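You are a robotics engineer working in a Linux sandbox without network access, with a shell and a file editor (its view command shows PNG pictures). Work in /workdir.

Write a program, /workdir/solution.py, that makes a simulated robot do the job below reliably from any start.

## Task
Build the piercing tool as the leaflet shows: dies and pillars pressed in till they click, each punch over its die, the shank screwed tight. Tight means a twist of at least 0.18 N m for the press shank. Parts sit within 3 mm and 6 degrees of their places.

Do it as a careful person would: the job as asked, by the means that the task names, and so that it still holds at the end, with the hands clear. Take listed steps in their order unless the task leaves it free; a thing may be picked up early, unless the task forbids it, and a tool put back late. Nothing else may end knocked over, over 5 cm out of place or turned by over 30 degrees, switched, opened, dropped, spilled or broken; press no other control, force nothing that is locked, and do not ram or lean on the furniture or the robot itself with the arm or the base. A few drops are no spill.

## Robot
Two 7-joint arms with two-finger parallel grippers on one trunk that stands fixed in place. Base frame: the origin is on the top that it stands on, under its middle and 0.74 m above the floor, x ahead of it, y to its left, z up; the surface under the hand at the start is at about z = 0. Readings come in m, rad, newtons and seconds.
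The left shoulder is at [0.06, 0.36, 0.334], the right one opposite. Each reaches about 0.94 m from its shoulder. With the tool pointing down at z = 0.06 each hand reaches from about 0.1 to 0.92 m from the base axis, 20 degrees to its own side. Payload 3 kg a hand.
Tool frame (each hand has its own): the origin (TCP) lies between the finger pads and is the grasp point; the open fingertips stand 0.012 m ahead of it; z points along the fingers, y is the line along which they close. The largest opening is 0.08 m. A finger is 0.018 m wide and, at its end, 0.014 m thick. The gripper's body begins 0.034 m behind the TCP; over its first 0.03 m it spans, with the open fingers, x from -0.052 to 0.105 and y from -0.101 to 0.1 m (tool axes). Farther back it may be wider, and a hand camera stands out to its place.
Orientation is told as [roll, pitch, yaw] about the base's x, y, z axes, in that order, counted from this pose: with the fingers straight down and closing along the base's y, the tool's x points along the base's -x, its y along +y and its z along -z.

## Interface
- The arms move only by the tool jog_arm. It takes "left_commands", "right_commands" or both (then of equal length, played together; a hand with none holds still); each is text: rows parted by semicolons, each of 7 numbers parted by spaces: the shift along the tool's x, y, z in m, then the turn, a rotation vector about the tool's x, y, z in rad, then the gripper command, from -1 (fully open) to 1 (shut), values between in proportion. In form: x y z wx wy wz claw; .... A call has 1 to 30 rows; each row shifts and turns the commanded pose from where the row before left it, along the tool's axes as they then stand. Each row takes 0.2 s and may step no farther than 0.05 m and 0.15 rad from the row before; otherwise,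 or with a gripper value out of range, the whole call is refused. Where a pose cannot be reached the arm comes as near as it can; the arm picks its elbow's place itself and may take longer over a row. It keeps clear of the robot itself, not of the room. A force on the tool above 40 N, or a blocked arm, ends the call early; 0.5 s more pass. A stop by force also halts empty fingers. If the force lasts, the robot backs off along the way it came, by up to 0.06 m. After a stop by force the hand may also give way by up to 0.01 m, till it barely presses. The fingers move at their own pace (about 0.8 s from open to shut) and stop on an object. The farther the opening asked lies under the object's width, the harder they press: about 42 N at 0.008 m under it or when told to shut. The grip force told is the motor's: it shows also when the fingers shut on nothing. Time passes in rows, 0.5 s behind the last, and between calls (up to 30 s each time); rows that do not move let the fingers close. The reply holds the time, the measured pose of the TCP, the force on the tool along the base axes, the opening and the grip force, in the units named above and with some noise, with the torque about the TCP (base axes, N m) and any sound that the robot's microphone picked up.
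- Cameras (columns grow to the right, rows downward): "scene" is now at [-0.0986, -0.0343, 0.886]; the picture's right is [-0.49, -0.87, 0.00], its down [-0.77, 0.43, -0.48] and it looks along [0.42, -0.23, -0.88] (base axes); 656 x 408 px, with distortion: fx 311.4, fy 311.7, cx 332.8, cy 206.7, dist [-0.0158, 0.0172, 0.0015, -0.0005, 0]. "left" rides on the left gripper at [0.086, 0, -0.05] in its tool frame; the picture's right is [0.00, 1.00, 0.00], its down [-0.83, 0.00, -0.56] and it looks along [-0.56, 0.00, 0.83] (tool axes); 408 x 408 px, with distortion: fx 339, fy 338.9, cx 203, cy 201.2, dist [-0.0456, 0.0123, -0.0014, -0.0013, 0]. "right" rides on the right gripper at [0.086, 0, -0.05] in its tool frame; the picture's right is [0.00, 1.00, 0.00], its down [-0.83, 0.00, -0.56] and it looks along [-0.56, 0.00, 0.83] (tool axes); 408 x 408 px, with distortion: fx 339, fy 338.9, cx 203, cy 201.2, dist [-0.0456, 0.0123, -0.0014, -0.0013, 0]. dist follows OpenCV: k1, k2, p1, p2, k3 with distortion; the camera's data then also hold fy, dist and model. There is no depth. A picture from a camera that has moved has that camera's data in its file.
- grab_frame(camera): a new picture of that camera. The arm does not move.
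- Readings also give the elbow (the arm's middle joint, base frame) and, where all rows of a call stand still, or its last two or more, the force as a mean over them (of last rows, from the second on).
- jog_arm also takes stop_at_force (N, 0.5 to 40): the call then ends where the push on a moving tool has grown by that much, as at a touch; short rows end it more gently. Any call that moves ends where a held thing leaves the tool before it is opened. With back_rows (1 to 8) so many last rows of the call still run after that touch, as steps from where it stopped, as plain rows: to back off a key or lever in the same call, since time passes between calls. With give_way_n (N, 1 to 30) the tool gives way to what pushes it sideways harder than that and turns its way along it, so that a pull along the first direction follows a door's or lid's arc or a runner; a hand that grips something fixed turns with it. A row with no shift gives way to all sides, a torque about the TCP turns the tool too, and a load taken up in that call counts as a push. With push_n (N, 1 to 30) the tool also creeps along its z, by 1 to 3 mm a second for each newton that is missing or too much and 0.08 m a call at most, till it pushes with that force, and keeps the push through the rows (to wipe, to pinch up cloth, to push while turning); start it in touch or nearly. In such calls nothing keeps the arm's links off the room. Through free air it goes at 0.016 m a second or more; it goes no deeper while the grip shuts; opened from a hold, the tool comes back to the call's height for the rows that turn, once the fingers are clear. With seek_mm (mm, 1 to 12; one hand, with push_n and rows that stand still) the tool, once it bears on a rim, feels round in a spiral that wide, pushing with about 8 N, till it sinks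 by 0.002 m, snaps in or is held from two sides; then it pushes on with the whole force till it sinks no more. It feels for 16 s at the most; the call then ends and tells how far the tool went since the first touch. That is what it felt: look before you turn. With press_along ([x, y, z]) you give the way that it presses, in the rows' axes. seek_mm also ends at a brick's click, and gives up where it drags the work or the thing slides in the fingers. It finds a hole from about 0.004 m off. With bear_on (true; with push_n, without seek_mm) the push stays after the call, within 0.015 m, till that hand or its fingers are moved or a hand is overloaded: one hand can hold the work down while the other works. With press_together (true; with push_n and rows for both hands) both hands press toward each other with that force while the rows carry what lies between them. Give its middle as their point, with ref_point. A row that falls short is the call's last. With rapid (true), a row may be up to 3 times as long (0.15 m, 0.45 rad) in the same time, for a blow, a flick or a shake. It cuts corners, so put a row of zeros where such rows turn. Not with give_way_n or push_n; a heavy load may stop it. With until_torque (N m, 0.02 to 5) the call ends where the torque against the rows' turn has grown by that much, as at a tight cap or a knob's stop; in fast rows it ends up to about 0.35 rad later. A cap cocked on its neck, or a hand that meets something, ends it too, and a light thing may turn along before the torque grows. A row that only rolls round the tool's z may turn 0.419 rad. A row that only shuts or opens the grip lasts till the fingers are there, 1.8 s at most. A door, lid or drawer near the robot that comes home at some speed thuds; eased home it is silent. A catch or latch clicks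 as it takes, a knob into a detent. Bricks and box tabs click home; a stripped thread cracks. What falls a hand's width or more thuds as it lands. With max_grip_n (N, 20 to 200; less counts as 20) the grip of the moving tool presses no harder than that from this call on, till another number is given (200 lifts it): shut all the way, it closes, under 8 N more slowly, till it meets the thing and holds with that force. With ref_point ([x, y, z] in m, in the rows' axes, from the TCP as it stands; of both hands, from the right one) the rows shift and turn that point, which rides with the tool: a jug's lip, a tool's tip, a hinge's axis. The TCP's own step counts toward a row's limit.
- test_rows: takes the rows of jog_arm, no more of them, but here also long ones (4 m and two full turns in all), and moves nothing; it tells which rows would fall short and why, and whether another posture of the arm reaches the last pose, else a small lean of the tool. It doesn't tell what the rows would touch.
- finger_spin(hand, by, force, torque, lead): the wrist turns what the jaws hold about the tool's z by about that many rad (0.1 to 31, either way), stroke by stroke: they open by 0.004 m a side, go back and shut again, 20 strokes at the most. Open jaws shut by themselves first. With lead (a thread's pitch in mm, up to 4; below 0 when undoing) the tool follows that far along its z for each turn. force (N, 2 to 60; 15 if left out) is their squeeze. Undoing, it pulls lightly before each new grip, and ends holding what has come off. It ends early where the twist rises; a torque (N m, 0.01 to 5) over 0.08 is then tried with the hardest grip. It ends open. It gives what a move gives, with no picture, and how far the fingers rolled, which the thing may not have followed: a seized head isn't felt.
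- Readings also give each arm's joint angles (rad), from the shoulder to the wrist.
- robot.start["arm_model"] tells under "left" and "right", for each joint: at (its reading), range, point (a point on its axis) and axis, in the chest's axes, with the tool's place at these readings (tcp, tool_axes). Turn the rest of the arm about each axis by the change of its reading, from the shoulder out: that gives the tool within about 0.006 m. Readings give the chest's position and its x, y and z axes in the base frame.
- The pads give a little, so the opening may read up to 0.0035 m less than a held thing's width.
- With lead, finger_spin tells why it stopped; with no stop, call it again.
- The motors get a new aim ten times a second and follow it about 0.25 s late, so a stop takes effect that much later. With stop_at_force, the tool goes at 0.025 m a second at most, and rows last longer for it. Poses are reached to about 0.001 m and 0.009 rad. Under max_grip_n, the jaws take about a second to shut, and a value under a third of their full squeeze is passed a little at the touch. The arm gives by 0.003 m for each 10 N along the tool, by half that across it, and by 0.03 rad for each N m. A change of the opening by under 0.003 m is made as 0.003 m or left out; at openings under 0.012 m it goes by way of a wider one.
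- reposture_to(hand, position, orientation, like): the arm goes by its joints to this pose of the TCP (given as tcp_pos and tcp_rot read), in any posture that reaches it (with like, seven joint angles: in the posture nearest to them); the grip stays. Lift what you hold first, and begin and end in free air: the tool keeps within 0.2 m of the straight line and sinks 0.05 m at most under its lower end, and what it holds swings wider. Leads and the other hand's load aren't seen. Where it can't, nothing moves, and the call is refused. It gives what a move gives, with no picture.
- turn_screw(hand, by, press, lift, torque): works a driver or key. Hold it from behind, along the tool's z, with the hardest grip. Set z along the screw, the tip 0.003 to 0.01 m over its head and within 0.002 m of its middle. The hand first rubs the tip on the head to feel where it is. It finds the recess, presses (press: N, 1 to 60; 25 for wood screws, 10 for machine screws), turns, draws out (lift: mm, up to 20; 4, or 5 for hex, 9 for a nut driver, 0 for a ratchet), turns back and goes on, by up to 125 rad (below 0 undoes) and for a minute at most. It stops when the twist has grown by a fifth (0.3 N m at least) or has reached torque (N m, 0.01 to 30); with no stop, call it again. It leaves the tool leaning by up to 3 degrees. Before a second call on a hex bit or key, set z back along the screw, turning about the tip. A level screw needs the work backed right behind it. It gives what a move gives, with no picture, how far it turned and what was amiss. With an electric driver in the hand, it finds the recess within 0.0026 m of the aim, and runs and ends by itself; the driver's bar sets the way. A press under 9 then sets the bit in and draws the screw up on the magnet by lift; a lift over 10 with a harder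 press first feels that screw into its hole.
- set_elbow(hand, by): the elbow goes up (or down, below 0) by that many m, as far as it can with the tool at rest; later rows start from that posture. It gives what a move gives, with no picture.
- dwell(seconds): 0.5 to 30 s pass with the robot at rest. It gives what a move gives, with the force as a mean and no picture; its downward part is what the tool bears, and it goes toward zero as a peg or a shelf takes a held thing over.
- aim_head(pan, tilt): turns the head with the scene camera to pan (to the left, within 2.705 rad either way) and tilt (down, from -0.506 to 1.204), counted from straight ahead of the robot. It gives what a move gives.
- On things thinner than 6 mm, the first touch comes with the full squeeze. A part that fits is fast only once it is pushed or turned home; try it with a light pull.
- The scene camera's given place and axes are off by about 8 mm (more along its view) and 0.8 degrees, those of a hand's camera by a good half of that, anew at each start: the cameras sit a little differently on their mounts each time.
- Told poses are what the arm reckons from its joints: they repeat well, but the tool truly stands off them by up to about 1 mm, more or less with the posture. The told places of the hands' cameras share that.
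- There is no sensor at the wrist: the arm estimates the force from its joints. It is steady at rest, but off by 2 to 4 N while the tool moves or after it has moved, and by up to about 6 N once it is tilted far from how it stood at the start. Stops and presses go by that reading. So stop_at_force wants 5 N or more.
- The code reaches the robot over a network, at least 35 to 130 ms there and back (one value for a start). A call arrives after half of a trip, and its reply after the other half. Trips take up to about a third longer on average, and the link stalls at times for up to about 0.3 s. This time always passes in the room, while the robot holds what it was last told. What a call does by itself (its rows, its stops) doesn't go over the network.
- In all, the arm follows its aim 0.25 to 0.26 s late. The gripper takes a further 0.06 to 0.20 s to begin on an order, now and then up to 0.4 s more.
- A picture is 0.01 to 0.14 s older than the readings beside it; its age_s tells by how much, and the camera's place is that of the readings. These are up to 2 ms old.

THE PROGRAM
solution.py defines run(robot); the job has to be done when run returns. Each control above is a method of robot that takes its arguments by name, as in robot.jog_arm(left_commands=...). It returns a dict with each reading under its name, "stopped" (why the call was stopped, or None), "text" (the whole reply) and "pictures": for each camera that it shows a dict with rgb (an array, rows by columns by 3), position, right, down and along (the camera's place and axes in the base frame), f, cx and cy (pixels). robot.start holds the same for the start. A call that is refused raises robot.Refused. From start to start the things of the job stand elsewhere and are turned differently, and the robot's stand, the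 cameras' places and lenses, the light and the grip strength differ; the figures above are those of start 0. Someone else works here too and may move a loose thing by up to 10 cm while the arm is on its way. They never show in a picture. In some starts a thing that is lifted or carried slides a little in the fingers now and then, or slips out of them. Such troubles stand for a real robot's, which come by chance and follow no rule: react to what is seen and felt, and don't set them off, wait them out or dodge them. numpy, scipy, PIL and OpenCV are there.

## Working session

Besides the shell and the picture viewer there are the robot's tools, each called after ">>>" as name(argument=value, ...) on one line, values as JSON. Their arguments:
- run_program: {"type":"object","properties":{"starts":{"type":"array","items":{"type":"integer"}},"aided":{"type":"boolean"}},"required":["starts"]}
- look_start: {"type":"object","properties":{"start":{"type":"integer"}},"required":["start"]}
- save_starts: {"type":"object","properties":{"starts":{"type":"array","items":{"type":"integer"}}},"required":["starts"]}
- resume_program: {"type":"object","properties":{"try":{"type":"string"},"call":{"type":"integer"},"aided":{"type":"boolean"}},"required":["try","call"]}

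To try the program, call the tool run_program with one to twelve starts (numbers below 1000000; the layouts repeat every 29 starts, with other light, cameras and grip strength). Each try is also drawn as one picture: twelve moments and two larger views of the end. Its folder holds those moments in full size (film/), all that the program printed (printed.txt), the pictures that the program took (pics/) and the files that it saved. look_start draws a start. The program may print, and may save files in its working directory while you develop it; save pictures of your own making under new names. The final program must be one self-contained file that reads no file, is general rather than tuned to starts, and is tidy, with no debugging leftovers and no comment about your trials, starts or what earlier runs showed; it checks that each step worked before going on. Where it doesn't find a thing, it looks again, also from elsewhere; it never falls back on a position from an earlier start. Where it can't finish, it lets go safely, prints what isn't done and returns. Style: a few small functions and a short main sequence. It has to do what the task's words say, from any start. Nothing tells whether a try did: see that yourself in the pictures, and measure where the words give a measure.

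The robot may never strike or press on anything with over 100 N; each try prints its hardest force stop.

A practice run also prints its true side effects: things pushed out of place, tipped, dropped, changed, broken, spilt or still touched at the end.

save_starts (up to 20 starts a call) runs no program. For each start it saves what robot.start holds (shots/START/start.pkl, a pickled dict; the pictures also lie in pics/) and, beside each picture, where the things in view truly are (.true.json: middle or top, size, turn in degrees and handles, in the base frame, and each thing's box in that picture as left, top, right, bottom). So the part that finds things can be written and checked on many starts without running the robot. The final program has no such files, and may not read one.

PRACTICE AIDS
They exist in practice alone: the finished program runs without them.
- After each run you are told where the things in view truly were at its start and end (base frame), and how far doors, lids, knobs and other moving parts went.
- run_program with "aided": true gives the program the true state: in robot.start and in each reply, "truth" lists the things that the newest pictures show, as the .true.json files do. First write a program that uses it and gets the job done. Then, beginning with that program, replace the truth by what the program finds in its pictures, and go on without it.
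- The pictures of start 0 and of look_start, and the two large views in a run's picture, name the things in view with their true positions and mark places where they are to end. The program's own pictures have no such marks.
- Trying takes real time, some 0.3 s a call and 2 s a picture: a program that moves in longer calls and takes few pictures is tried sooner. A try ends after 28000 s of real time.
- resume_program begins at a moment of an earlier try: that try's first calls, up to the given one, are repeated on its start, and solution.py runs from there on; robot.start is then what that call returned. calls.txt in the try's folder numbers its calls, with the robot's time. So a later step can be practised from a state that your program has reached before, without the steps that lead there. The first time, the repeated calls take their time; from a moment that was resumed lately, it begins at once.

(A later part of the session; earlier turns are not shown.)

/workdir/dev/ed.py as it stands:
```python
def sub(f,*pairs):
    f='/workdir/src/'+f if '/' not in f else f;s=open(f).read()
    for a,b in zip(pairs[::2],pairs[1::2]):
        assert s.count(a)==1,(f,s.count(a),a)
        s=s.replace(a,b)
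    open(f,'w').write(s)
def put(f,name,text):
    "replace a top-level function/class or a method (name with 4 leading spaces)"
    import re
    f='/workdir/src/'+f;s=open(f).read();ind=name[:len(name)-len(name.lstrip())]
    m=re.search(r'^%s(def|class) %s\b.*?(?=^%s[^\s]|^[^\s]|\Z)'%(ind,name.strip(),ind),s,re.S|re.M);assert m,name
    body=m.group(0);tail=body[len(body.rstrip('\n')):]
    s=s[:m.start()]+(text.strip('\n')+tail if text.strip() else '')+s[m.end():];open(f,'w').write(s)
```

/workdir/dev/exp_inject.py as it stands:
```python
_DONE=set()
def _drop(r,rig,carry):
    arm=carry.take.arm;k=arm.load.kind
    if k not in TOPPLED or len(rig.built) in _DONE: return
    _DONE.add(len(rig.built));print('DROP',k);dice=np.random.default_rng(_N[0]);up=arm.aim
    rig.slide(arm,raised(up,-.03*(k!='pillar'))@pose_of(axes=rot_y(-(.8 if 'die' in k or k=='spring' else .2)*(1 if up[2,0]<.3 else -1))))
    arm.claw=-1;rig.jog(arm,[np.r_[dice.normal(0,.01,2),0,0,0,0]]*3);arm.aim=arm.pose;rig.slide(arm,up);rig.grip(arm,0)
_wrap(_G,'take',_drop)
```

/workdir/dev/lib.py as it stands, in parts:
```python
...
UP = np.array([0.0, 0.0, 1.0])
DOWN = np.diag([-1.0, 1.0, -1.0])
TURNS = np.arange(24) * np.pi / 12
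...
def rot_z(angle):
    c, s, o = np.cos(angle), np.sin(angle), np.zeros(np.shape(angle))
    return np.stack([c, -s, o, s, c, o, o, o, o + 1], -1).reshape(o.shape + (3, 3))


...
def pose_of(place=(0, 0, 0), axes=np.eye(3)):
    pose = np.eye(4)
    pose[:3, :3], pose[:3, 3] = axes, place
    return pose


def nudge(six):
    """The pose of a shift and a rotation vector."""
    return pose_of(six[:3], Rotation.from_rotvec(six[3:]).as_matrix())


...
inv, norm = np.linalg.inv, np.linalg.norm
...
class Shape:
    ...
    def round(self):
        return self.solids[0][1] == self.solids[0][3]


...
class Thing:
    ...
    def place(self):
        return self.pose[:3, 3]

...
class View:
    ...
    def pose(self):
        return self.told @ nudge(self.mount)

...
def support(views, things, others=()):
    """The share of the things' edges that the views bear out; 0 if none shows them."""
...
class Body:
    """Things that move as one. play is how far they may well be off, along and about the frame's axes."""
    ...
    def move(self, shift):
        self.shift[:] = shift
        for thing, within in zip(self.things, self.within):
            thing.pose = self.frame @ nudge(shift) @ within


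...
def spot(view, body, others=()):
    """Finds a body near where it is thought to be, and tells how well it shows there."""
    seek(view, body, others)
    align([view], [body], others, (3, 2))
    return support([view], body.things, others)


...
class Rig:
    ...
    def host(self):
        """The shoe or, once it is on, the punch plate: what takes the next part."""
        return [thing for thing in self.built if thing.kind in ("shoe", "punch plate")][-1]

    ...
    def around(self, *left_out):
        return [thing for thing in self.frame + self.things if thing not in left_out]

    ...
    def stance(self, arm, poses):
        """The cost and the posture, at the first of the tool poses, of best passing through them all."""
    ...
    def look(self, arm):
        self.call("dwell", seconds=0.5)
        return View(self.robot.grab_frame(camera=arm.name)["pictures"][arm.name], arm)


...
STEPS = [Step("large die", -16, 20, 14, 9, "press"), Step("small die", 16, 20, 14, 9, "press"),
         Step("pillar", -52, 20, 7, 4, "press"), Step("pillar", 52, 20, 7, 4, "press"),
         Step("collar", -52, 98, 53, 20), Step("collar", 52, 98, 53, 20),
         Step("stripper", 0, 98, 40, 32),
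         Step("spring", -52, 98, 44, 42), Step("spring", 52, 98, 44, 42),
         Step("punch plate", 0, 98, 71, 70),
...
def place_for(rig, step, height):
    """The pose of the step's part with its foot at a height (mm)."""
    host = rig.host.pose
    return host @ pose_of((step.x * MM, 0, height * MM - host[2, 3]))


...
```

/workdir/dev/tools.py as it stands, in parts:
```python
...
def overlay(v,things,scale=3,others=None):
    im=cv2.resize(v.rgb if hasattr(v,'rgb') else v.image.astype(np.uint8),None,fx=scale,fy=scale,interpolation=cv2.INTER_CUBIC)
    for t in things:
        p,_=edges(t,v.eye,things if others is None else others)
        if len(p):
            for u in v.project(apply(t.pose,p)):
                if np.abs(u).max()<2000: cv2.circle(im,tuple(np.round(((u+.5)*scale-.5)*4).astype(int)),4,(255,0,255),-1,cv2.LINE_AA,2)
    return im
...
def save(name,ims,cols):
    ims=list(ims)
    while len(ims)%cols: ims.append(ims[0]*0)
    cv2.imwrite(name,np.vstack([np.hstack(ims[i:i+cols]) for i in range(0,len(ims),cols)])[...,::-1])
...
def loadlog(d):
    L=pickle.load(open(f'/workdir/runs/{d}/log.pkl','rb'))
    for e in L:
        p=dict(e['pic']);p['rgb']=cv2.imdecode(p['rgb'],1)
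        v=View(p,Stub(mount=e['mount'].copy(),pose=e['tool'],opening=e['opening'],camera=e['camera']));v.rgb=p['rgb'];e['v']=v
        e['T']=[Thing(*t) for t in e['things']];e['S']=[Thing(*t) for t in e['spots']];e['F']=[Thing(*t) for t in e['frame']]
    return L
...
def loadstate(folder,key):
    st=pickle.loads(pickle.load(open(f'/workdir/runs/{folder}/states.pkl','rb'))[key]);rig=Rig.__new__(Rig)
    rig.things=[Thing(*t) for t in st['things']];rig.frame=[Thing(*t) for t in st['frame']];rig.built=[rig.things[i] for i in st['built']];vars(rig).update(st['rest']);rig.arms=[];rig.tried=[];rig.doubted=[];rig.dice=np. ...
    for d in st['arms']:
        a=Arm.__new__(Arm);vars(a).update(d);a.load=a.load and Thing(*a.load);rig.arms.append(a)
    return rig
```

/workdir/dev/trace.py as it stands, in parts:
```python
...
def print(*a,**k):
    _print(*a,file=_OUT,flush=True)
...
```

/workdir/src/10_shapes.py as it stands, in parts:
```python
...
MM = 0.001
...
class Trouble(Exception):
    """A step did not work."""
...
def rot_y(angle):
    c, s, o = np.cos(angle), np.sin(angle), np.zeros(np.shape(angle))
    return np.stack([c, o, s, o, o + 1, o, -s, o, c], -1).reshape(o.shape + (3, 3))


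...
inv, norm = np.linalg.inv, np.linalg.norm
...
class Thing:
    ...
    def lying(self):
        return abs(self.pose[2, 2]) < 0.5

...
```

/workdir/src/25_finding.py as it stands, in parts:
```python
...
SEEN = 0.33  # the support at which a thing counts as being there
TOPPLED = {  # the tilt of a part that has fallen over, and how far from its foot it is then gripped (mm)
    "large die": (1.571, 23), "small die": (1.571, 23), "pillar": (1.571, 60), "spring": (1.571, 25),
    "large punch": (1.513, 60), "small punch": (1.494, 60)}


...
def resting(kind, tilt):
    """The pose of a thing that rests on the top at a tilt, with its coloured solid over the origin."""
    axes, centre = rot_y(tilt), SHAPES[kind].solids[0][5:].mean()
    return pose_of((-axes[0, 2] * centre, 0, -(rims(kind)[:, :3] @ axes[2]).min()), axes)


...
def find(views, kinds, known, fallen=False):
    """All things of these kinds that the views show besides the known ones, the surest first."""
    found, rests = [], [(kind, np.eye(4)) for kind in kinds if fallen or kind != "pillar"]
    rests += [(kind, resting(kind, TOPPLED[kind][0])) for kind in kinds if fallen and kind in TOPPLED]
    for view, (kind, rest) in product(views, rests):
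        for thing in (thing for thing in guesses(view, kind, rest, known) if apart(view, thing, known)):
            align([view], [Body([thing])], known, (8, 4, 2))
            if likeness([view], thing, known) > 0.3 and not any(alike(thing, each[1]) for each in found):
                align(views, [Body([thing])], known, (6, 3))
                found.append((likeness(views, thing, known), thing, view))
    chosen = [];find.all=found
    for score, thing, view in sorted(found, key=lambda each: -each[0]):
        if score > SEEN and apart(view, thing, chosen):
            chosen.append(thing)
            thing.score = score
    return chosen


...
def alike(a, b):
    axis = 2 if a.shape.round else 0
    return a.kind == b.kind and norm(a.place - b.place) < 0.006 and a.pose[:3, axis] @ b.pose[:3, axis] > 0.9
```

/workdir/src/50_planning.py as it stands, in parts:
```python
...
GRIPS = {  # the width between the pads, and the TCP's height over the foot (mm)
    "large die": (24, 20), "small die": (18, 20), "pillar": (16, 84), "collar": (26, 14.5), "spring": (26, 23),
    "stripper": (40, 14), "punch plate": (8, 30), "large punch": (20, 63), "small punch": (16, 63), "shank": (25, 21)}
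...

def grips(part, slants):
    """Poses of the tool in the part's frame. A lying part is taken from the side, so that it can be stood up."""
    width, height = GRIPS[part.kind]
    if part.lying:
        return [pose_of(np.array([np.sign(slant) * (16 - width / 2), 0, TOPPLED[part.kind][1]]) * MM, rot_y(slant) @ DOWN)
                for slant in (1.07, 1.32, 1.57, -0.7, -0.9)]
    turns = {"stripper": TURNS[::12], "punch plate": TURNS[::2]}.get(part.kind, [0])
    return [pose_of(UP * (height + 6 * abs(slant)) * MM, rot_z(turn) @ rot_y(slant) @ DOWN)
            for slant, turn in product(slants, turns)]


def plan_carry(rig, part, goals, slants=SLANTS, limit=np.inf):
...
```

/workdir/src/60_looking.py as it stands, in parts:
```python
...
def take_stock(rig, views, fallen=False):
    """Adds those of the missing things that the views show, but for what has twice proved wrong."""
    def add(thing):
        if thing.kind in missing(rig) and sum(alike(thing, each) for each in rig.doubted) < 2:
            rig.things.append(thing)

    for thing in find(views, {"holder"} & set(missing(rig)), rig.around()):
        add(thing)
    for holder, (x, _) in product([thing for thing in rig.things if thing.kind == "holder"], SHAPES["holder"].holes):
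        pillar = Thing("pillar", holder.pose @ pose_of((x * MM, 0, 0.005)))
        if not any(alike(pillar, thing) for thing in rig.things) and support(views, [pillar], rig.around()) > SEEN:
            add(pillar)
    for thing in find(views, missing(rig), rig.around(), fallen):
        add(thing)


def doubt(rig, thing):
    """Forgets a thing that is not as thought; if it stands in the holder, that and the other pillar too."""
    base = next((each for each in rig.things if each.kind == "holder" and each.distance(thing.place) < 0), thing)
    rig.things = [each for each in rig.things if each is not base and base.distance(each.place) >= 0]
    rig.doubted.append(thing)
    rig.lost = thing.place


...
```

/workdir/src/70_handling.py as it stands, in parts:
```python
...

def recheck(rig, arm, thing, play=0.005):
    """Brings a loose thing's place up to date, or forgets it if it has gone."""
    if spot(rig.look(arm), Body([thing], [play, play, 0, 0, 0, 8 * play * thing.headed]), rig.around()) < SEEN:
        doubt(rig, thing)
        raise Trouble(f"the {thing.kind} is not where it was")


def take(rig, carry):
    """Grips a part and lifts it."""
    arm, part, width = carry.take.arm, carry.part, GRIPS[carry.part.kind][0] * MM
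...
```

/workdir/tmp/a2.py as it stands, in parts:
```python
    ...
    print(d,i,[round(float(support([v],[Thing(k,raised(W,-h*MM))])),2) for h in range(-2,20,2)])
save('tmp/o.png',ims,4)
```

```bash
cd /workdir && cat > dev/tr.sh <<'EOF'
#!/bin/sh
# brief trace: tr.sh run [from-pattern] [extra egrep]
grep -E "^==|^!!|take|stopped|heard|seated|Error|DROP|  find|>> (sea|ins|dra|fol|set)${3:+|$3}" /workdir/runs/$1/trace.txt | grep -v refused | awk -v p="${2:-.}" '$0~p{f=1} f' | sed -e 's/  */ /g' -e "s/stopped in row [0-9]* ([a-z]* hand): //" -e 's/ -\?0\. / 0 /g' -e 's/ -\?0\. / 0 /g' -e "s/ sl[0-9.]* / /" -e "s/'stopped': //" -e 's/\.0,/,/g' | cut -c1-130
EOF
sh dev/tr.sh 022_start3 "== large die" | head -40; echo; sh dev/tr.sh 022_start10 "== large die" | head -60
```

```text
== large die -16 call 50 cpu36
 take right large die [409.6 262.9 0 ] slant -0.25 cost 0.7+1.5
DROP large die
!! #87 the large die slipped out
 >> search #89
 find [('large die', 0.79, [437, 271, 0.0], 0)]
 take right large die [437. 271.2 0 ] slant -0.25 cost 1.5+1.5
 seated 1.4
 #141 jog r t273 [252. 327.5 40.5] F [ 0.1 -3.1 26. ] w0.0 {'heard': 'snap'}
 seated 0.1
== small die 16 call 151 cpu49
 take left small die [383.7 453.3 0 ] slant 0.50 cost 1.6+2.6
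DROP small die
!! #187 the small die slipped out
 >> search #189
 find [('small die', 0.78, [379, 456, 0.0], 0)]
 take left small die [379.3 455.8 0 ] slant -0.50 cost 1.7+2.5
!! #203 the small die is not where it was
 >> search #205
 find [('small die', 0.78, [380, 467, 9.0], 90)]
 >> inspect #209
 find [('small die', 0.43, [371, 450, 9.0], 90)]
 take left small die [371.5 449.7 9. ] slant -0.50 cost 2.8+8.9
!! #222 the small die is not where it was
 >> search #224
 find [('small die', 0.79, [380, 466, 9.0], 90)]
 >> inspect #229
 find [('small die', 0.42, [368, 463, 9.0], 90)]
 take left small die [367.8 463.3 9. ] slant -0.50 cost 3.1+8.9
!! #245 the small die is not where it was
 >> search #247
 find [('small die', 0.79, [381, 466, 9.0], 90)]
 >> inspect #252
 find [('small die', 0.46, [381, 466, 9.0], 90)]
 take right small die [380.8 466.3 9. ] slant -0.50 cost 3.5+9.5
!! #273 the small die is not where it was
 >> search #275
 find [('small die', 0.77, [380, 467, 9.0], 90)]
 find [('small die', 0.62, [371, 450, 9.0], 90)]
 >> inspect #282

== large die -16 call 50 cpu32
 take left large die [254.7 52.7 0 ] slant 0.25 cost 1.3+1.3
DROP large die
!! #95 the large die slipped out
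 >> search #97
 find [('large die', 0.81, [243, 35, 0.0], 0)]
 take left large die [242.5 35.4 0 ] slant 0.25 cost 1.1+1.1
!! #129 no camera gets at the large die's place
!! #131 no camera gets at the large die's place
!! #133 no camera gets at the large die's place
 seated 0.6
 #154 jog l t290 [ 321.7 -222.6 41.5] F [-1. -0.4 1.7] w0.0 {'force'}
 #157 jog l t292 [ 321.7 -222.2 40.3] F [-3.8 5.8 20.1] w0.0 {'heard': 'snap'}
 seated -0.4
== small die 16 call 167 cpu47
 take right small die [82.5 64.3 0 ] slant -0.50 cost 4.8+1.8
DROP small die
!! #204 the small die slipped out
 >> search #206
 find [('small die', 0.85, [81, 60, 9.0], 90)]
 >> inspect #210
 find [('small die', 0.62, [86, 77, 9.0], 90)]
 take right small die [85.6 76.8 9. ] slant -0.50 cost 7.2+8.3
 >> set_down #231
 #236 jog r t440 [ 283.1 -405.9 24.4] F [-0.6 1.1 4.3] w16.7 foot [ 279.4 -399.5 0.9] {'force'}
 take left small die [ 279.8 -399.6 -0.5] slant 0.25 cost 1.1+1.3
 seated 1.0
 #290 jog l t543 [ 344.7 -245. 41.5] F [ 0 -1.8 0.4] w0.0 {'force'}
 #294 jog l t546 [ 344.5 -244.8 40.4] F [-3.4 4. 25.2] w0.0 {'heard': 'snap'}
 seated -0.1
== pillar -52 call 305 cpu70
 take left pillar [161.2 -87.3 5. ] slant 0.00 cost 0.6+0.2
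DROP pillar
 #323 jog l t600 [ 142.8 -100.2 213.6] F [-0.5 0.1 -0.1] w79.9 foot [ 126.8 -100.9 131.5] {'heard': 'thud'}
!! #324 the pillar slipped out
 >> search #326
 take left pillar [161.2 -87.3 5. ] slant 0.00 cost 0.7+0.1
!! #336 the pillar is not where it was
 >> search #338
 find [('holder', 0.66, [175, -110, 0.0], 0)]
 take left pillar [161.7 -87.6 5. ] slant 0.00 cost 0.7+0.1
!! #348 the pillar is not where it was
 >> search #350
 find [('holder', 0.67, [176, -110, 0.0], 0)]
 take left pillar [162. -87.4 5. ] slant 0.00 cost 0.8+0.1
!! #360 the pillar is not where it was
 >> search #362
 find [('holder', 0.67, [176, -109, 0.0], 0)]
 take left pillar [162.1 -87.3 5. ] slant 0.00 cost 1.0+0.1
!! #373 the pillar is not where it was
 >> search #375
 find [('holder', 0.66, [176, -109, 0.0], 0)]
 take left pillar [162. -87.3 5. ] slant 0.25 cost 1.7+0.7
!! #389 the pillar is not where it was
 >> search #391
 find [('holder', 0.63, [176, -110, 0.0], 0)]
 take left pillar [162. -87.5 5. ] slant 0.50 cost 1.4+1.3
!! #402 the pillar is not where it was
 >> search #404
 find [('holder', 0.63, [175, -110, 0.0], 0)]
```

```bash
cd /workdir && cat > tmp/a3.py <<'EOF'
import sys;sys.path[:0]=['dev']
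from tools import *
rig=loadstate('022_start10','T129');part=Thing('large die',place_for(rig,STEPS[0],9));h=np.arctan2(*rig.host.pose[1::-1,0])
for arm in rig.arms:
  for tilt,dist in((.7,.22),(.55,.22),(.85,.25)):
    back = nudge([0, 0, 0, tilt, 0, 0]) @ pose_of(-UP * dist) @ inv(arm.camera)
    print(arm.name,tilt,np.round([rig.stance(arm,[pose_of(part.middle,rot_z(h+t)@DOWN)@back])[0] for t in TURNS],1))
print([(t.kind,t.place.round(3)) for t in rig.frame])
EOF
python3 tmp/a3.py; sed -n '/#125/,/#150/p' runs/022_start10/trace.txt | cut -c1-200
```

```text
left 0.7 [inf inf inf 3.3 2.2 inf inf inf inf inf inf inf inf inf inf inf inf inf inf inf inf inf inf inf]
left 0.55 [inf inf inf 1.4 3.  inf 3.3 5.5 inf inf inf inf inf inf inf inf inf inf inf inf inf inf inf inf]
left 0.85 [inf inf inf inf 2.4 6.8 inf inf inf inf inf inf inf inf inf inf inf inf inf inf inf inf inf inf]
right 0.7 [inf inf inf 2.9 0.6 1.1 inf inf inf inf inf inf inf inf 5.5 0.5 0.2 0.2 0.2 0.2 0.4 inf inf inf]
right 0.55 [inf inf inf 1.  0.3 0.4 3.  inf inf inf inf inf inf inf 6.4 1.  0.3 0.2 0.2 0.2 0.2 2.7 inf inf]
right 0.85 [inf inf inf inf 1.8 2.5 inf inf inf inf inf inf inf inf 4.5 0.3 0.2 0.2 0.2 0.2 1.6 inf inf inf]
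[('mast foot', array([0., 0., 0.])), ('mast', array([-0.007,  0.   ,  0.11 ])), ('arm base', array([0.06, 0.36, 0.  ])), ('arm base', array([ 0.06, -0.36,  0.  ])), ('leaflet', array([ 0.55 , -0.062,  0.133])), ('far side', array([1.036, 0.428, 0.   ]))]
    #125 jog l t234 [ 321.  -221.5   34.8] F [-1.6 -0.7  0.8] w31.8 sl0.91 
    #126 jog l t236 [ 320.8 -221.6   54.6] F [-1.6 -0.8 -0.6] w31.8 sl0.95 
    #127 jog l t238 [ 321.4 -221.6  145.2] F [-2.1  0.1  1.3] w31.8 sl1.09 
    #128 jog l t239 [ 321.5 -221.6  144.9] F [-2.   0.2  1.5] w31.8 sl1.09 
    #129 jog r t240 [-404.4 -604.6  520.8] F [0.  1.  1.2] w79.9 sl0.29 
!! #129 no camera gets at the large die's place
large die: no camera gets at the large die's place
    #130 jog l t240 [ 321.5 -221.6  144.9] F [-1.9  0.1  1.7] w31.8 sl1.09 
    #131 jog r t241 [-404.4 -604.6  520.8] F [-0.3  0.9  1. ] w79.9 sl0.29 
!! #131 no camera gets at the large die's place
large die: no camera gets at the large die's place
    #132 jog l t242 [ 321.5 -221.6  144.9] F [-1.9  0.   1.6] w31.8 sl1.09 
    #133 jog r t243 [-404.4 -604.6  520.8] F [-0.1  1.   1.1] w79.9 sl0.29 
!! #133 no camera gets at the large die's place
large die: no camera gets at the large die's place
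    #134 jog l t244 [ 321.5 -221.6  144.9] F [-2.   0.   1.8] w31.8 sl1.09 
    #135 jog r t245 [-404.4 -604.6  520.8] F [0.  0.8 0.9] w79.9 sl0.29 
    #136 rep l t248 [767.2 224.4 549.5] F [-1.  -1.2 -0.4] w31.8 sl0.79 
    #137 rep l t250 [636.5 679.4 540.3] F [-1.2 -1.6  0.5] w31.8 sl0.91 
    #138 rep l t253 [274.5 914.5 530.7] F [-0.7 -2.  -0.2] w31.8 sl1.03 {'OFF': ([-0.82, 0.02, -0.39, 1.58, 0.01, 1.38, -0.05], [-1.22, 0.02, 0.01, 1.58, 0.0, 1.38, -0.04])}
    #139 rep l t255 [-109.8  855.3  521. ] F [ 0.2 -1.1  1.1] w31.8 sl1.10 
    #140 rep r t257 [ -41.3 -810.   304.5] F [-1.1  2.8  2.3] w79.9 sl0.95 
    #141 rep r t259 [ 284.3 -633.   165.8] F [-1.   0.8  2.1] w79.9 sl0.57 
    #142 rep r t261 [ 298.  -335.    89.9] F [-1.3 -0.6  3.9] w79.9 sl0.19 
   spot v25 shoe 0.62 [ 0.6 -0.8  0.4  0.   0.   3.6]
   spot v25 large die 0.73 [-0.1  0.1  0.6  0.   0.   0. ]
   spot v25 large die 0.73 [ -0.2  -0.1 -15.2   0.    0.    0. ]
   spot v25 large die 0.31 [  0.1  -0.4 -23.1   0.    0.    0. ]
   spot v25 large die 0.09 [-0.1  0.  -5.7  0.   0.   0. ]
  seated 0.6
  >> press #144
    #145 jog l t266 [-110.3  857.1  520.7] F [ 0.1 -1.9  0.6] w0.0 sl1.10 
    #146 rep r t268 [ 283.5 -635.   166.3] F [-1.1  1.7  3.2] w79.9 sl0.57 
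    #147 rep r t271 [ -43.4 -810.9  305.2] F [-0.1 -0.2  1.2] w79.9 sl0.95 
    #148 rep r t274 [-403.8 -604.8  520.9] F [-1.   2.   1.5] w79.9 sl0.43 {'OFF': ([-2.43, -0.11, -0.21, 1.7, -0.02, 1.54, 0.02], [-2.66, -0.1, 0.0, 1.7, 0.0, 1.54, 0.0])}
    #149 rep l t276 [339.5 870.1 478.2] F [-2.1 -0.8  1.5] w0.0 sl1.13 {'OFF': ([-1.24, 0.03, 0.19, 1.68, -0.07, 1.38, 0.07], [-1.05, 0.02, -0.0, 1.68, -0.07, 1.38, 0.07])}
    #150 rep l t278 [674.1 510.7 432.8] F [-0.9 -0.8  0.2] w0.0 sl1.11 
```

```bash
cd /workdir/dev && python3 - <<'EOF'
from ed import *
sub('60_looking.py','nudge([0, 0, 0, tilt, 0, 0])','nudge([0, 0, 0, -tilt, 0, 0])',
'''        if not any(alike(pillar, thing) for thing in rig.things) and support(views, [pillar], rig.around()) > SEEN:
''','''        aside = [view for view in views if norm((view.eye - pillar.place)[:2]) > 0.08]
        if not any(alike(pillar, thing) for thing in rig.things) and support(aside, [pillar], rig.around()) > 0.4:
''')
sub('10_shapes.py','abs(self.pose[2, 2]) < 0.5','abs(self.pose[2, 2]) < 0.9')
sub('25_finding.py','''TOPPLED = {  # the tilt of a part that has fallen over, and how far from its foot it is then gripped (mm)
    "large die": (1.571, 23), "small die": (1.571, 23), "pillar": (1.571, 60), "spring": (1.571, 25),
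    "large punch": (1.513, 60), "small punch": (1.494, 60)}
''','''TOPPLED = {  # how far from its foot a part that has fallen over is gripped (mm), and the tilts at which it may rest
    "large die": (23, 1.571), "small die": (23, 1.571, 0.75), "pillar": (60, 1.571), "spring": (25, 1.571),
    "large punch": (60, 1.513), "small punch": (60, 1.494)}
''','''[(kind, resting(kind, TOPPLED[kind][0])) for kind in kinds if fallen and kind in TOPPLED]''','''[(kind, resting(kind, tilt)) for kind in kinds if fallen for tilt in TOPPLED.get(kind, ())[1:]]''')
put('50_planning.py','grips','''
def grips(part, slants):
    """Poses of the tool in the part's frame. A lying part is also taken from the side, so that it can be stood up."""
    width, height = GRIPS[part.kind]
    turns = {"stripper": TURNS[::12], "punch plate": TURNS[::2]}.get(part.kind, [0])
    ways = [((0, 0, height + 6 * abs(slant)), turn, slant) for slant in slants for turn in turns]
    if part.lying:
        ways += [((np.sign(slant) * (16 - width / 2), 0, TOPPLED[part.kind][0]), 0, slant)
                 for slant in (1.07, 1.32, 1.57, -0.7, -0.9)]
    return [pose_of(np.array(place) * MM, rot_z(turn) @ rot_y(slant) @ DOWN) for place, turn, slant in ways]
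''')
put('70_handling.py','recheck','''
def recheck(rig, arm, thing, play=0.005):
    """Brings a loose thing's place up to date, or forgets it if it has gone."""
    body = Body([thing], [play, play, 0, 0, 0, 8 * play * thing.headed])
    if spot(rig.look(arm), body, rig.around()) < SEEN:
        body.move(np.zeros(6))
        doubt(rig, thing)
        raise Trouble(f"the {thing.kind} is not where it was")
''')
EOF
cd ..; sh dev/build.sh dev/trace.py dev/exp_inject.py; cat > tmp/a3.py <<'EOF'
import sys;sys.path[:0]=['dev']
from tools import *
L=loadlog('022_start3');ids=[i for i,e in enumerate(L) if 185<e['call']<240];print(ids,[L[i]['call'] for i in ids])
e=L[ids[0]];known=e['F']+e['T'];print([t for t in e['truth'] if 'small die' in t['name']])
for vs in ([0],[2],[3,4],[2,3,4]):
    find([L[ids[i]]['v'] for i in vs],['small die'],known,True);print(vs,[(round(float(s),2),round(float(np.degrees(np.arccos(t.pose[2,2])))),(t.middle*1e3).round().tolist(),round(float(np.degrees(np.arctan2(t.pose[1,2],t.pose[0,2]))))) for s,t,_ in sorted(find.all,key=lambda x:-x[0])[:5]])
EOF
python3 tmp/a3.py
```

```text
[35, 36, 37, 38, 39, 40, 41, 42, 43, 44] [193, 200, 203, 209, 212, 215, 222, 229, 232, 235]
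[{'name': 'small die button', 'centre': [0.376, 0.458, 0.013], 'size': [0.018, 0.018, 0.019], 'yaw': -157.0, 'tilt': 46, 'foot_top_z': [-0.003, 0.028]}]
[0] [(0.83, 43, [376.0, 458.0, 12.0], -31), (0.78, 0, [379.0, 456.0, 10.0], 0), (0.76, 43, [376.0, 458.0, 12.0], 143), (0.65, 90, [375.0, 456.0, 9.0], 83), (0.63, 90, [375.0, 456.0, 9.0], -97)]
[2] [(0.58, 43, [376.0, 459.0, 12.0], -37)]
[3, 4] [(0.79, 43, [375.0, 458.0, 12.0], -29), (0.65, 90, [375.0, 459.0, 9.0], 60), (0.65, 43, [375.0, 458.0, 12.0], 148), (0.64, 90, [376.0, 458.0, 9.0], -119), (0.63, 0, [379.0, 456.0, 10.0], 0)]
[2, 3, 4] [(0.69, 43, [376.0, 458.0, 12.0], -33), (0.5, 43, [375.0, 459.0, 12.0], 150), (0.44, 0, [379.0, 456.0, 10.0], 0), (0.44, 90, [376.0, 458.0, 9.0], 152), (0.43, 90, [376.0, 458.0, 9.0], -28)]
```

>>> run_program(starts=[3,10], aided=true)

```text
start 3: the program ran to its end; ended at 1823 s after 1024 calls; force stops 0; side effects: none; picture: runs/023_start3/film.png
truly, at the start (base frame, m): die shoe middle [0.262, 0.314, 0.01], turned -52.0 degrees; stripper collar middle [0.381, 0.117, 0.006], turned 120.0 degrees; blue die spring middle [0.117, 0.007, 0.014], turned -66.0 degrees; stripper collar middle [0.171, -0.046, 0.006], turned -26.0 degrees; blue die spring middle [0.376, 0.182, 0.014], turned -127.0 degrees; large piercing punch middle [0.468, 0.212, 0.031], turned 31.0 degrees; small piercing punch middle [0.224, 0.101, 0.031], turned 180.0 degrees; black stripper plate middle [0.221, 0.197, 0.005], turned -33.0 degrees; orange punch plate middle [0.271, 0.022, 0.018], turned 43.0 degrees; guide pillar middle [0.572, 0.418, 0.052], turned -136.0 degrees; guide pillar middle [0.535, 0.382, 0.052], turned -136.0 degrees; large die button middle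 [0.41, 0.263, 0.01], turned 53.0 degrees; small die button middle [0.384, 0.453, 0.01], turned -167.0 degrees; press shank middle [0.696, 0.344, 0.018], turned 62.0 degrees; piercing tool leaflet middle [0.485, -0.009, 0.133], turned -126.0 degrees; pillar and punch holder middle [0.516, 0.364, 0.012], turned -136.0 degrees
truly, at the end (base frame, m): die shoe middle [0.262, 0.314, 0.01], turned -52.0 degrees; stripper collar middle [0.381, 0.117, 0.006], turned 120.0 degrees; blue die spring middle [0.117, 0.007, 0.014], turned -66.0 degrees; stripper collar middle [0.171, -0.046, 0.006], turned -26.0 degrees; blue die spring middle [0.376, 0.182, 0.014], turned -127.0 degrees; large piercing punch middle [0.468, 0.212, 0.031], turned 31.0 degrees; small piercing punch middle [0.224, 0.101, 0.031], turned 180.0 degrees; black stripper plate middle [0.221, 0.197, 0.005], turned -33.0 degrees; orange punch plate middle [0.271, 0.022, 0.018], turned 43.0 degrees; guide pillar middle [0.23, 0.354, 0.052], turned -103.0 degrees; guide pillar middle [0.507, 0.358, 0.032], turned 141.0 degrees; large die button middle [0.252, 0.326, 0.019], turned -71.0 degrees; small die button middle [0.272, 0.301, 0.019], turned 34.0 degrees; press shank middle [0.696, 0.344, 0.018], turned 62.0 degrees

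start 10: the program ran to its end; ended at 884 s after 498 calls; force stops 0; side effects: none; picture: runs/023_start10/film.png
truly, at the start (base frame, m): die shoe middle [0.332, -0.233, 0.01], turned -45.0 degrees; stripper collar middle [0.592, -0.322, 0.006], turned 83.0 degrees; blue die spring middle [0.249, -0.283, 0.014], turned 173.0 degrees; stripper collar middle [0.415, -0.334, 0.006], turned -55.0 degrees; blue die spring middle [0.469, -0.429, 0.014], turned 19.0 degrees; large piercing punch middle [0.365, -0.353, 0.031], turned -16.0 degrees; small piercing punch middle [0.355, -0.07, 0.031], turned 1.0 degrees; black stripper plate middle [0.573, -0.467, 0.005], turned -165.0 degrees; orange punch plate middle [0.479, -0.219, 0.018], turned -54.0 degrees; guide pillar middle [0.134, -0.043, 0.052], turned -58.0 degrees; guide pillar middle [0.161, -0.087, 0.052], turned -58.0 degrees; large die button middle [0.255, 0.053, 0.01], turned -51.0 degrees; small die button middle [0.083, 0.064, 0.01], turned -25.0 degrees; press shank middle [0.37, -0.138, 0.018], turned -41.0 degrees; piercing tool leaflet middle [0.563, -0.042, 0.133], turned -44.0 degrees; reducer leaflet middle [0.605, 0.323, 0.133], turned 135.0 degrees
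truly, at the end (base frame, m):
```

```bash
cd /workdir; sh dev/tr.sh 023_start3 "== small die" | grep -v "'force'" | head -56; echo; sh dev/tr.sh 023_start10 "== pillar" | grep -v "'force'" | head -50
```

```text
== small die 16 call 149 cpu39
 take left small die [383.8 453.3 0 ] slant -0.50 cost 1.8+2.5
DROP small die
 #192 jog l t343 [413. 432.3 127.7] F [-0.5 0.6 5.7] w80.1 foot [404.8 418.3 111.4] {'heard': 'thud'}
!! #193 the small die slipped out
 >> search #195
 find [('small die', 0.81, [391, 437, 9.0], 90)]
 >> inspect #200
 find [('small die', 0.7, [406, 450, 9.0], 90)]
 take left small die [405.8 450.3 9. ] slant -0.50 cost 1.5+9.1
 >> set_down #220
!! #221 the small die slipped out
 >> search #223
 find [('small die', 0.8, [432, 420, 0.0], 0)]
 take right small die [431.9 419.8 0 ] slant -0.50 cost 1.8+1.6
 seated 1.0
 #277 jog r t484 [272.1 301.4 40.5] F [ 2. -3.9 25. ] w0.0 {'heard': 'snap'}
 seated -0.0
== pillar -52 call 284 cpu58
 take right pillar [534.8 382.5 5. ] slant -0.50 cost 2.0+1.7
DROP pillar
 #300 jog r t520 [474.7 413.1 205.7] F [-0.9 -2.3 -2. ] w79.8 foot [483.9 427.9 120.2] {'heard': 'thud'}
!! #301 the pillar slipped out
 >> search #303
 find [('holder', 0.6, [516, 364, 0.0], 0)]
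 find [('spring', 0.78, [376, 180, 0.0], 0), ('spring', 0.76, [117, 7, 0.0], 0), ('punch plate', 0.72, [270, 21, 0.0], 0), ('small
!! #362 the pillar is nowhere to be seen
 >> search #364
 find [('holder', 0.63, [516, 364, 0.0], 0)]
 find [('small punch', 0.73, [224, 101, 0.0], 0), ('spring', 0.72, [375, 181, 0.0], 0), ('stripper', 0.71, [222, 197, 0.0], 0), ('
!! #424 the pillar is nowhere to be seen
 >> search #426
 find [('pillar', 0.43, [603, 171, 8.0], 90)]
 >> inspect #441
 take left pillar [572.9 417.9 5. ] slant -0.50 cost 1.5+4.1
!! #485 the left arm can't keep the pillar in line
 >> set_down #486
 take right pillar [360. 440. 0.] slant -0.50 cost 1.5+2.0
 seated inf
 >> search #528
 find [('holder', 0.6, [516, 363, -0.0], 0)]
 find [('punch plate', 0.71, [270, 22, 0.0], 0), ('spring', 0.71, [116, 7, 0.0], 0), ('collar', 0.7, [170, -46, 0.0], 0), ('spring
 >> inspect #587
!! #595 the pillar is nowhere to be seen
 seated inf
 >> search #601
!! #612 the right arm did not get through
 #613 jog l t1086 [-402.1 614.5 498.2] F [ 1.6 -0.7 -1.5] w24.3 {'the arm was blocked (arm near the other arm)'}
!! #613 the left arm did not get through
 find [('holder', 0.66, [516, 363, 0.0], 0)]
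 find [('spring', 0.71, [117, 7, 0.0], 0), ('collar', 0.68, [381, 117, 0.0], 0), ('punch plate', 0.67, [270, 21, 0.0], 0), ('sprin
!! #663 the pillar is nowhere to be seen
 seated inf
 >> search #670
 find [('pillar', 0.39, [434, 83, 8.0], 90)]
 find [('holder', 0.68, [516, 364, 0.0], 0)]

== pillar -52 call 317 cpu67
 take left pillar [161.2 -87.3 5. ] slant 0.00 cost 0.5+0.1
DROP pillar
 #334 jog l t593 [159.2 -94.1 209.2] F [-1. -1.9 0.3] w79.9 foot [143.1 -94.6 126.9] {'heard': 'thud'}
!! #335 the pillar slipped out
 >> search #337
 take left pillar [161.2 -87.3 5. ] slant 0.00 cost 0.8+0.1
!! #350 the pillar is not where it was
 >> search #352
 find [('holder', 0.68, [175, -109, 0.0], 0)]
 find [('pillar', 0.42, [225, 376, 8.0], 90)]
 >> inspect #408
 take left pillar [134. -43.2 5. ] slant 0.50 cost 2.0+1.5
 seated 1.0
 #451 jog l t771 [ 297.2 -196.9 110.3] F [-2.7 4.7 22.3] w0.0 {'heard': 'snap'}
 seated -0.3
== pillar 52 call 457 cpu82
!! #459 no hand can bring the pillar to its place
!! #461 no hand can bring the pillar to its place
!! #463 no hand can bring the pillar to its place
!! #465 no hand can bring the pillar to its place
!! #467 no hand can bring the pillar to its place
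!! #469 no hand can bring the pillar to its place
!! #471 no hand can bring the pillar to its place
!! #473 no hand can bring the pillar to its place
!! #475 no hand can bring the pillar to its place
!! #477 no hand can bring the pillar to its place
!! #479 no hand can bring the pillar to its place
!! #481 no hand can bring the pillar to its place
!! #483 no hand can bring the pillar to its place
!! #485 no hand can bring the pillar to its place
!! #487 no hand can bring the pillar to its place
!! #489 no hand can bring the pillar to its place
!! #489 the pillar could not be built in
```

```bash
cd /workdir && sed -n '/#210 /,/#221 /p;/#478 /,/#486 /p;/#516 /,/#528/p' runs/023_start3/trace.txt | sed -e 's/  */ /g' | cut -c1-170; cat > tmp/a3.py <<'EOF'
import sys;sys.path[:0]=['dev']
from tools import *
ims=[]
def add(d,call,c=None,things=None):
    L=loadlog(d);i=next(i for i,e in enumerate(L) if e['call']>=call);e=L[i];v=e['v']
    print(d,i,e['call'],[(t['centre'],t['tilt']) for t in e['truth'] if 'guide' in t['name']])
    ims.append(cv2.putText(overlay(v,things if things is not None else e['S'][-4:-3],1),'%s v%d'%(d[9:],i),(3,16),0,.6,(255,255,0),2))
for c in(304,430,442,527):add('023_start3',c)
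for c in(338,353,409,412):add('023_start10',c)
save('tmp/o.png',ims,4)
EOF
python3 tmp/a3.py
```

```text
 #210 rep l t378 [435.1 552.2 168. ] F [ 0.5 -1.8 0.4] w32.1 sl0.49 
 #211 rep l t379 [409.3 452.8 144.7] F [0.1 1.1 2.5] w32.1 sl0.52 
 spot v38 small die 0.85 [ 0. -0.5 0. 0. 0. 7.3]
 #214 jog l t383 [409.2 452.9 43.2] F [-1.8 0.4 1.7] w32.1 sl0.54 
 spot v39 small die 0.77 [-0. 0.3 0. 0. 0. 1.7]
 #217 jog l t386 [408.7 452.3 15.8] F [2. 1. 1.9] w32.1 sl0.56 
 #218 jog l t387 [408.5 452.3 15.6] F [1.9 0.8 1.9] w16.8 sl0.56 
 #219 jog l t389 [408.8 452.5 39.8] F [-1.2 0.9 -0.1] w16.8 foot [391.7 437.9 33.2] sl0.54 
 #220 jog l t391 [408.1 452.5 144.4] F [-2. 1.3 -0.4] w16.8 foot [391. 437.9 137.8] sl0.51 
 >> set_down #220
 #221 rep l t394 [443.9 535.8 251.2] F [-0.1 -0.3 1.5] w16.8 foot [442.5 518.8 235.1] sl0.81 
 #478 jog l t840 [233.9 354. 107.6] F [-1.5 1. 14.8] w15.3 foot [233.6 354.9 20.1] sl0.01 
 #479 jog l t840 [233.5 354.2 107.6] F [-0.3 0.5 18.5] w15.3 foot [233.7 354.6 20.1] sl0.00 
 #480 jog l t841 [233.5 354.3 107.6] F [-0.2 0.7 17.9] w15.3 foot [233.9 354.6 20.1] sl0.00 
 #481 jog l t843 [232.9 353.8 106.3] F [0.9 0.3 0.9] w15.3 foot [233.1 354. 18.8] sl0.00 {'stopped': 'stopped in row 5 (left hand): force'}
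 #482 jog l t844 [233.2 353.9 106.3] F [ 0.1 -0.6 6.6] w15.3 foot [233.2 353.6 18.8] sl0.00 
 #483 jog l t845 [235.2 354. 106.6] F [-1.5 2.6 9.9] w15.3 foot [234.6 354.9 19.1] sl0.01 
 #484 jog l t846 [234.1 353.8 106.4] F [0. 2.2 8.8] w15.3 foot [234.5 354. 18.9] sl0.00 
 #485 jog l t847 [234.1 353.8 106.4] F [-0.1 2.3 8.6] w15.3 foot [234.5 354. 18.9] sl0.01 
!! #485 the left arm can't keep the pillar in line
pillar: the left arm can't keep the pillar in line
 #486 jog l t849 [232.3 353.6 209.2] F [ 0.9 0.9 -0.4] w15.3 foot [232.5 353.9 121.7] sl0.05 
023_start3 49 306 [([0.573, 0.418, 0.052], 0), ([0.507, 0.358, 0.032], 90)]
023_start3 81 430 [([0.573, 0.418, 0.052], 0), ([0.507, 0.358, 0.032], 90)]
023_start3 84 444 [([0.573, 0.418, 0.052], 0), ([0.507, 0.358, 0.032], 90)]
023_start3 96 528 [([0.23, 0.354, 0.052], 0), ([0.507, 0.358, 0.032], 90)]
023_start10 52 340 [([0.133, -0.043, 0.052], 0), ([0.197, 0.374, 0.008], 90)]
023_start10 55 356 [([0.133, -0.043, 0.052], 0), ([0.197, 0.374, 0.008], 90)]
023_start10 71 419 [([0.133, -0.043, 0.052], 0), ([0.197, 0.374, 0.008], 90)]
023_start10 71 419 [([0.133, -0.043, 0.052], 0), ([0.197, 0.374, 0.008], 90)]
```

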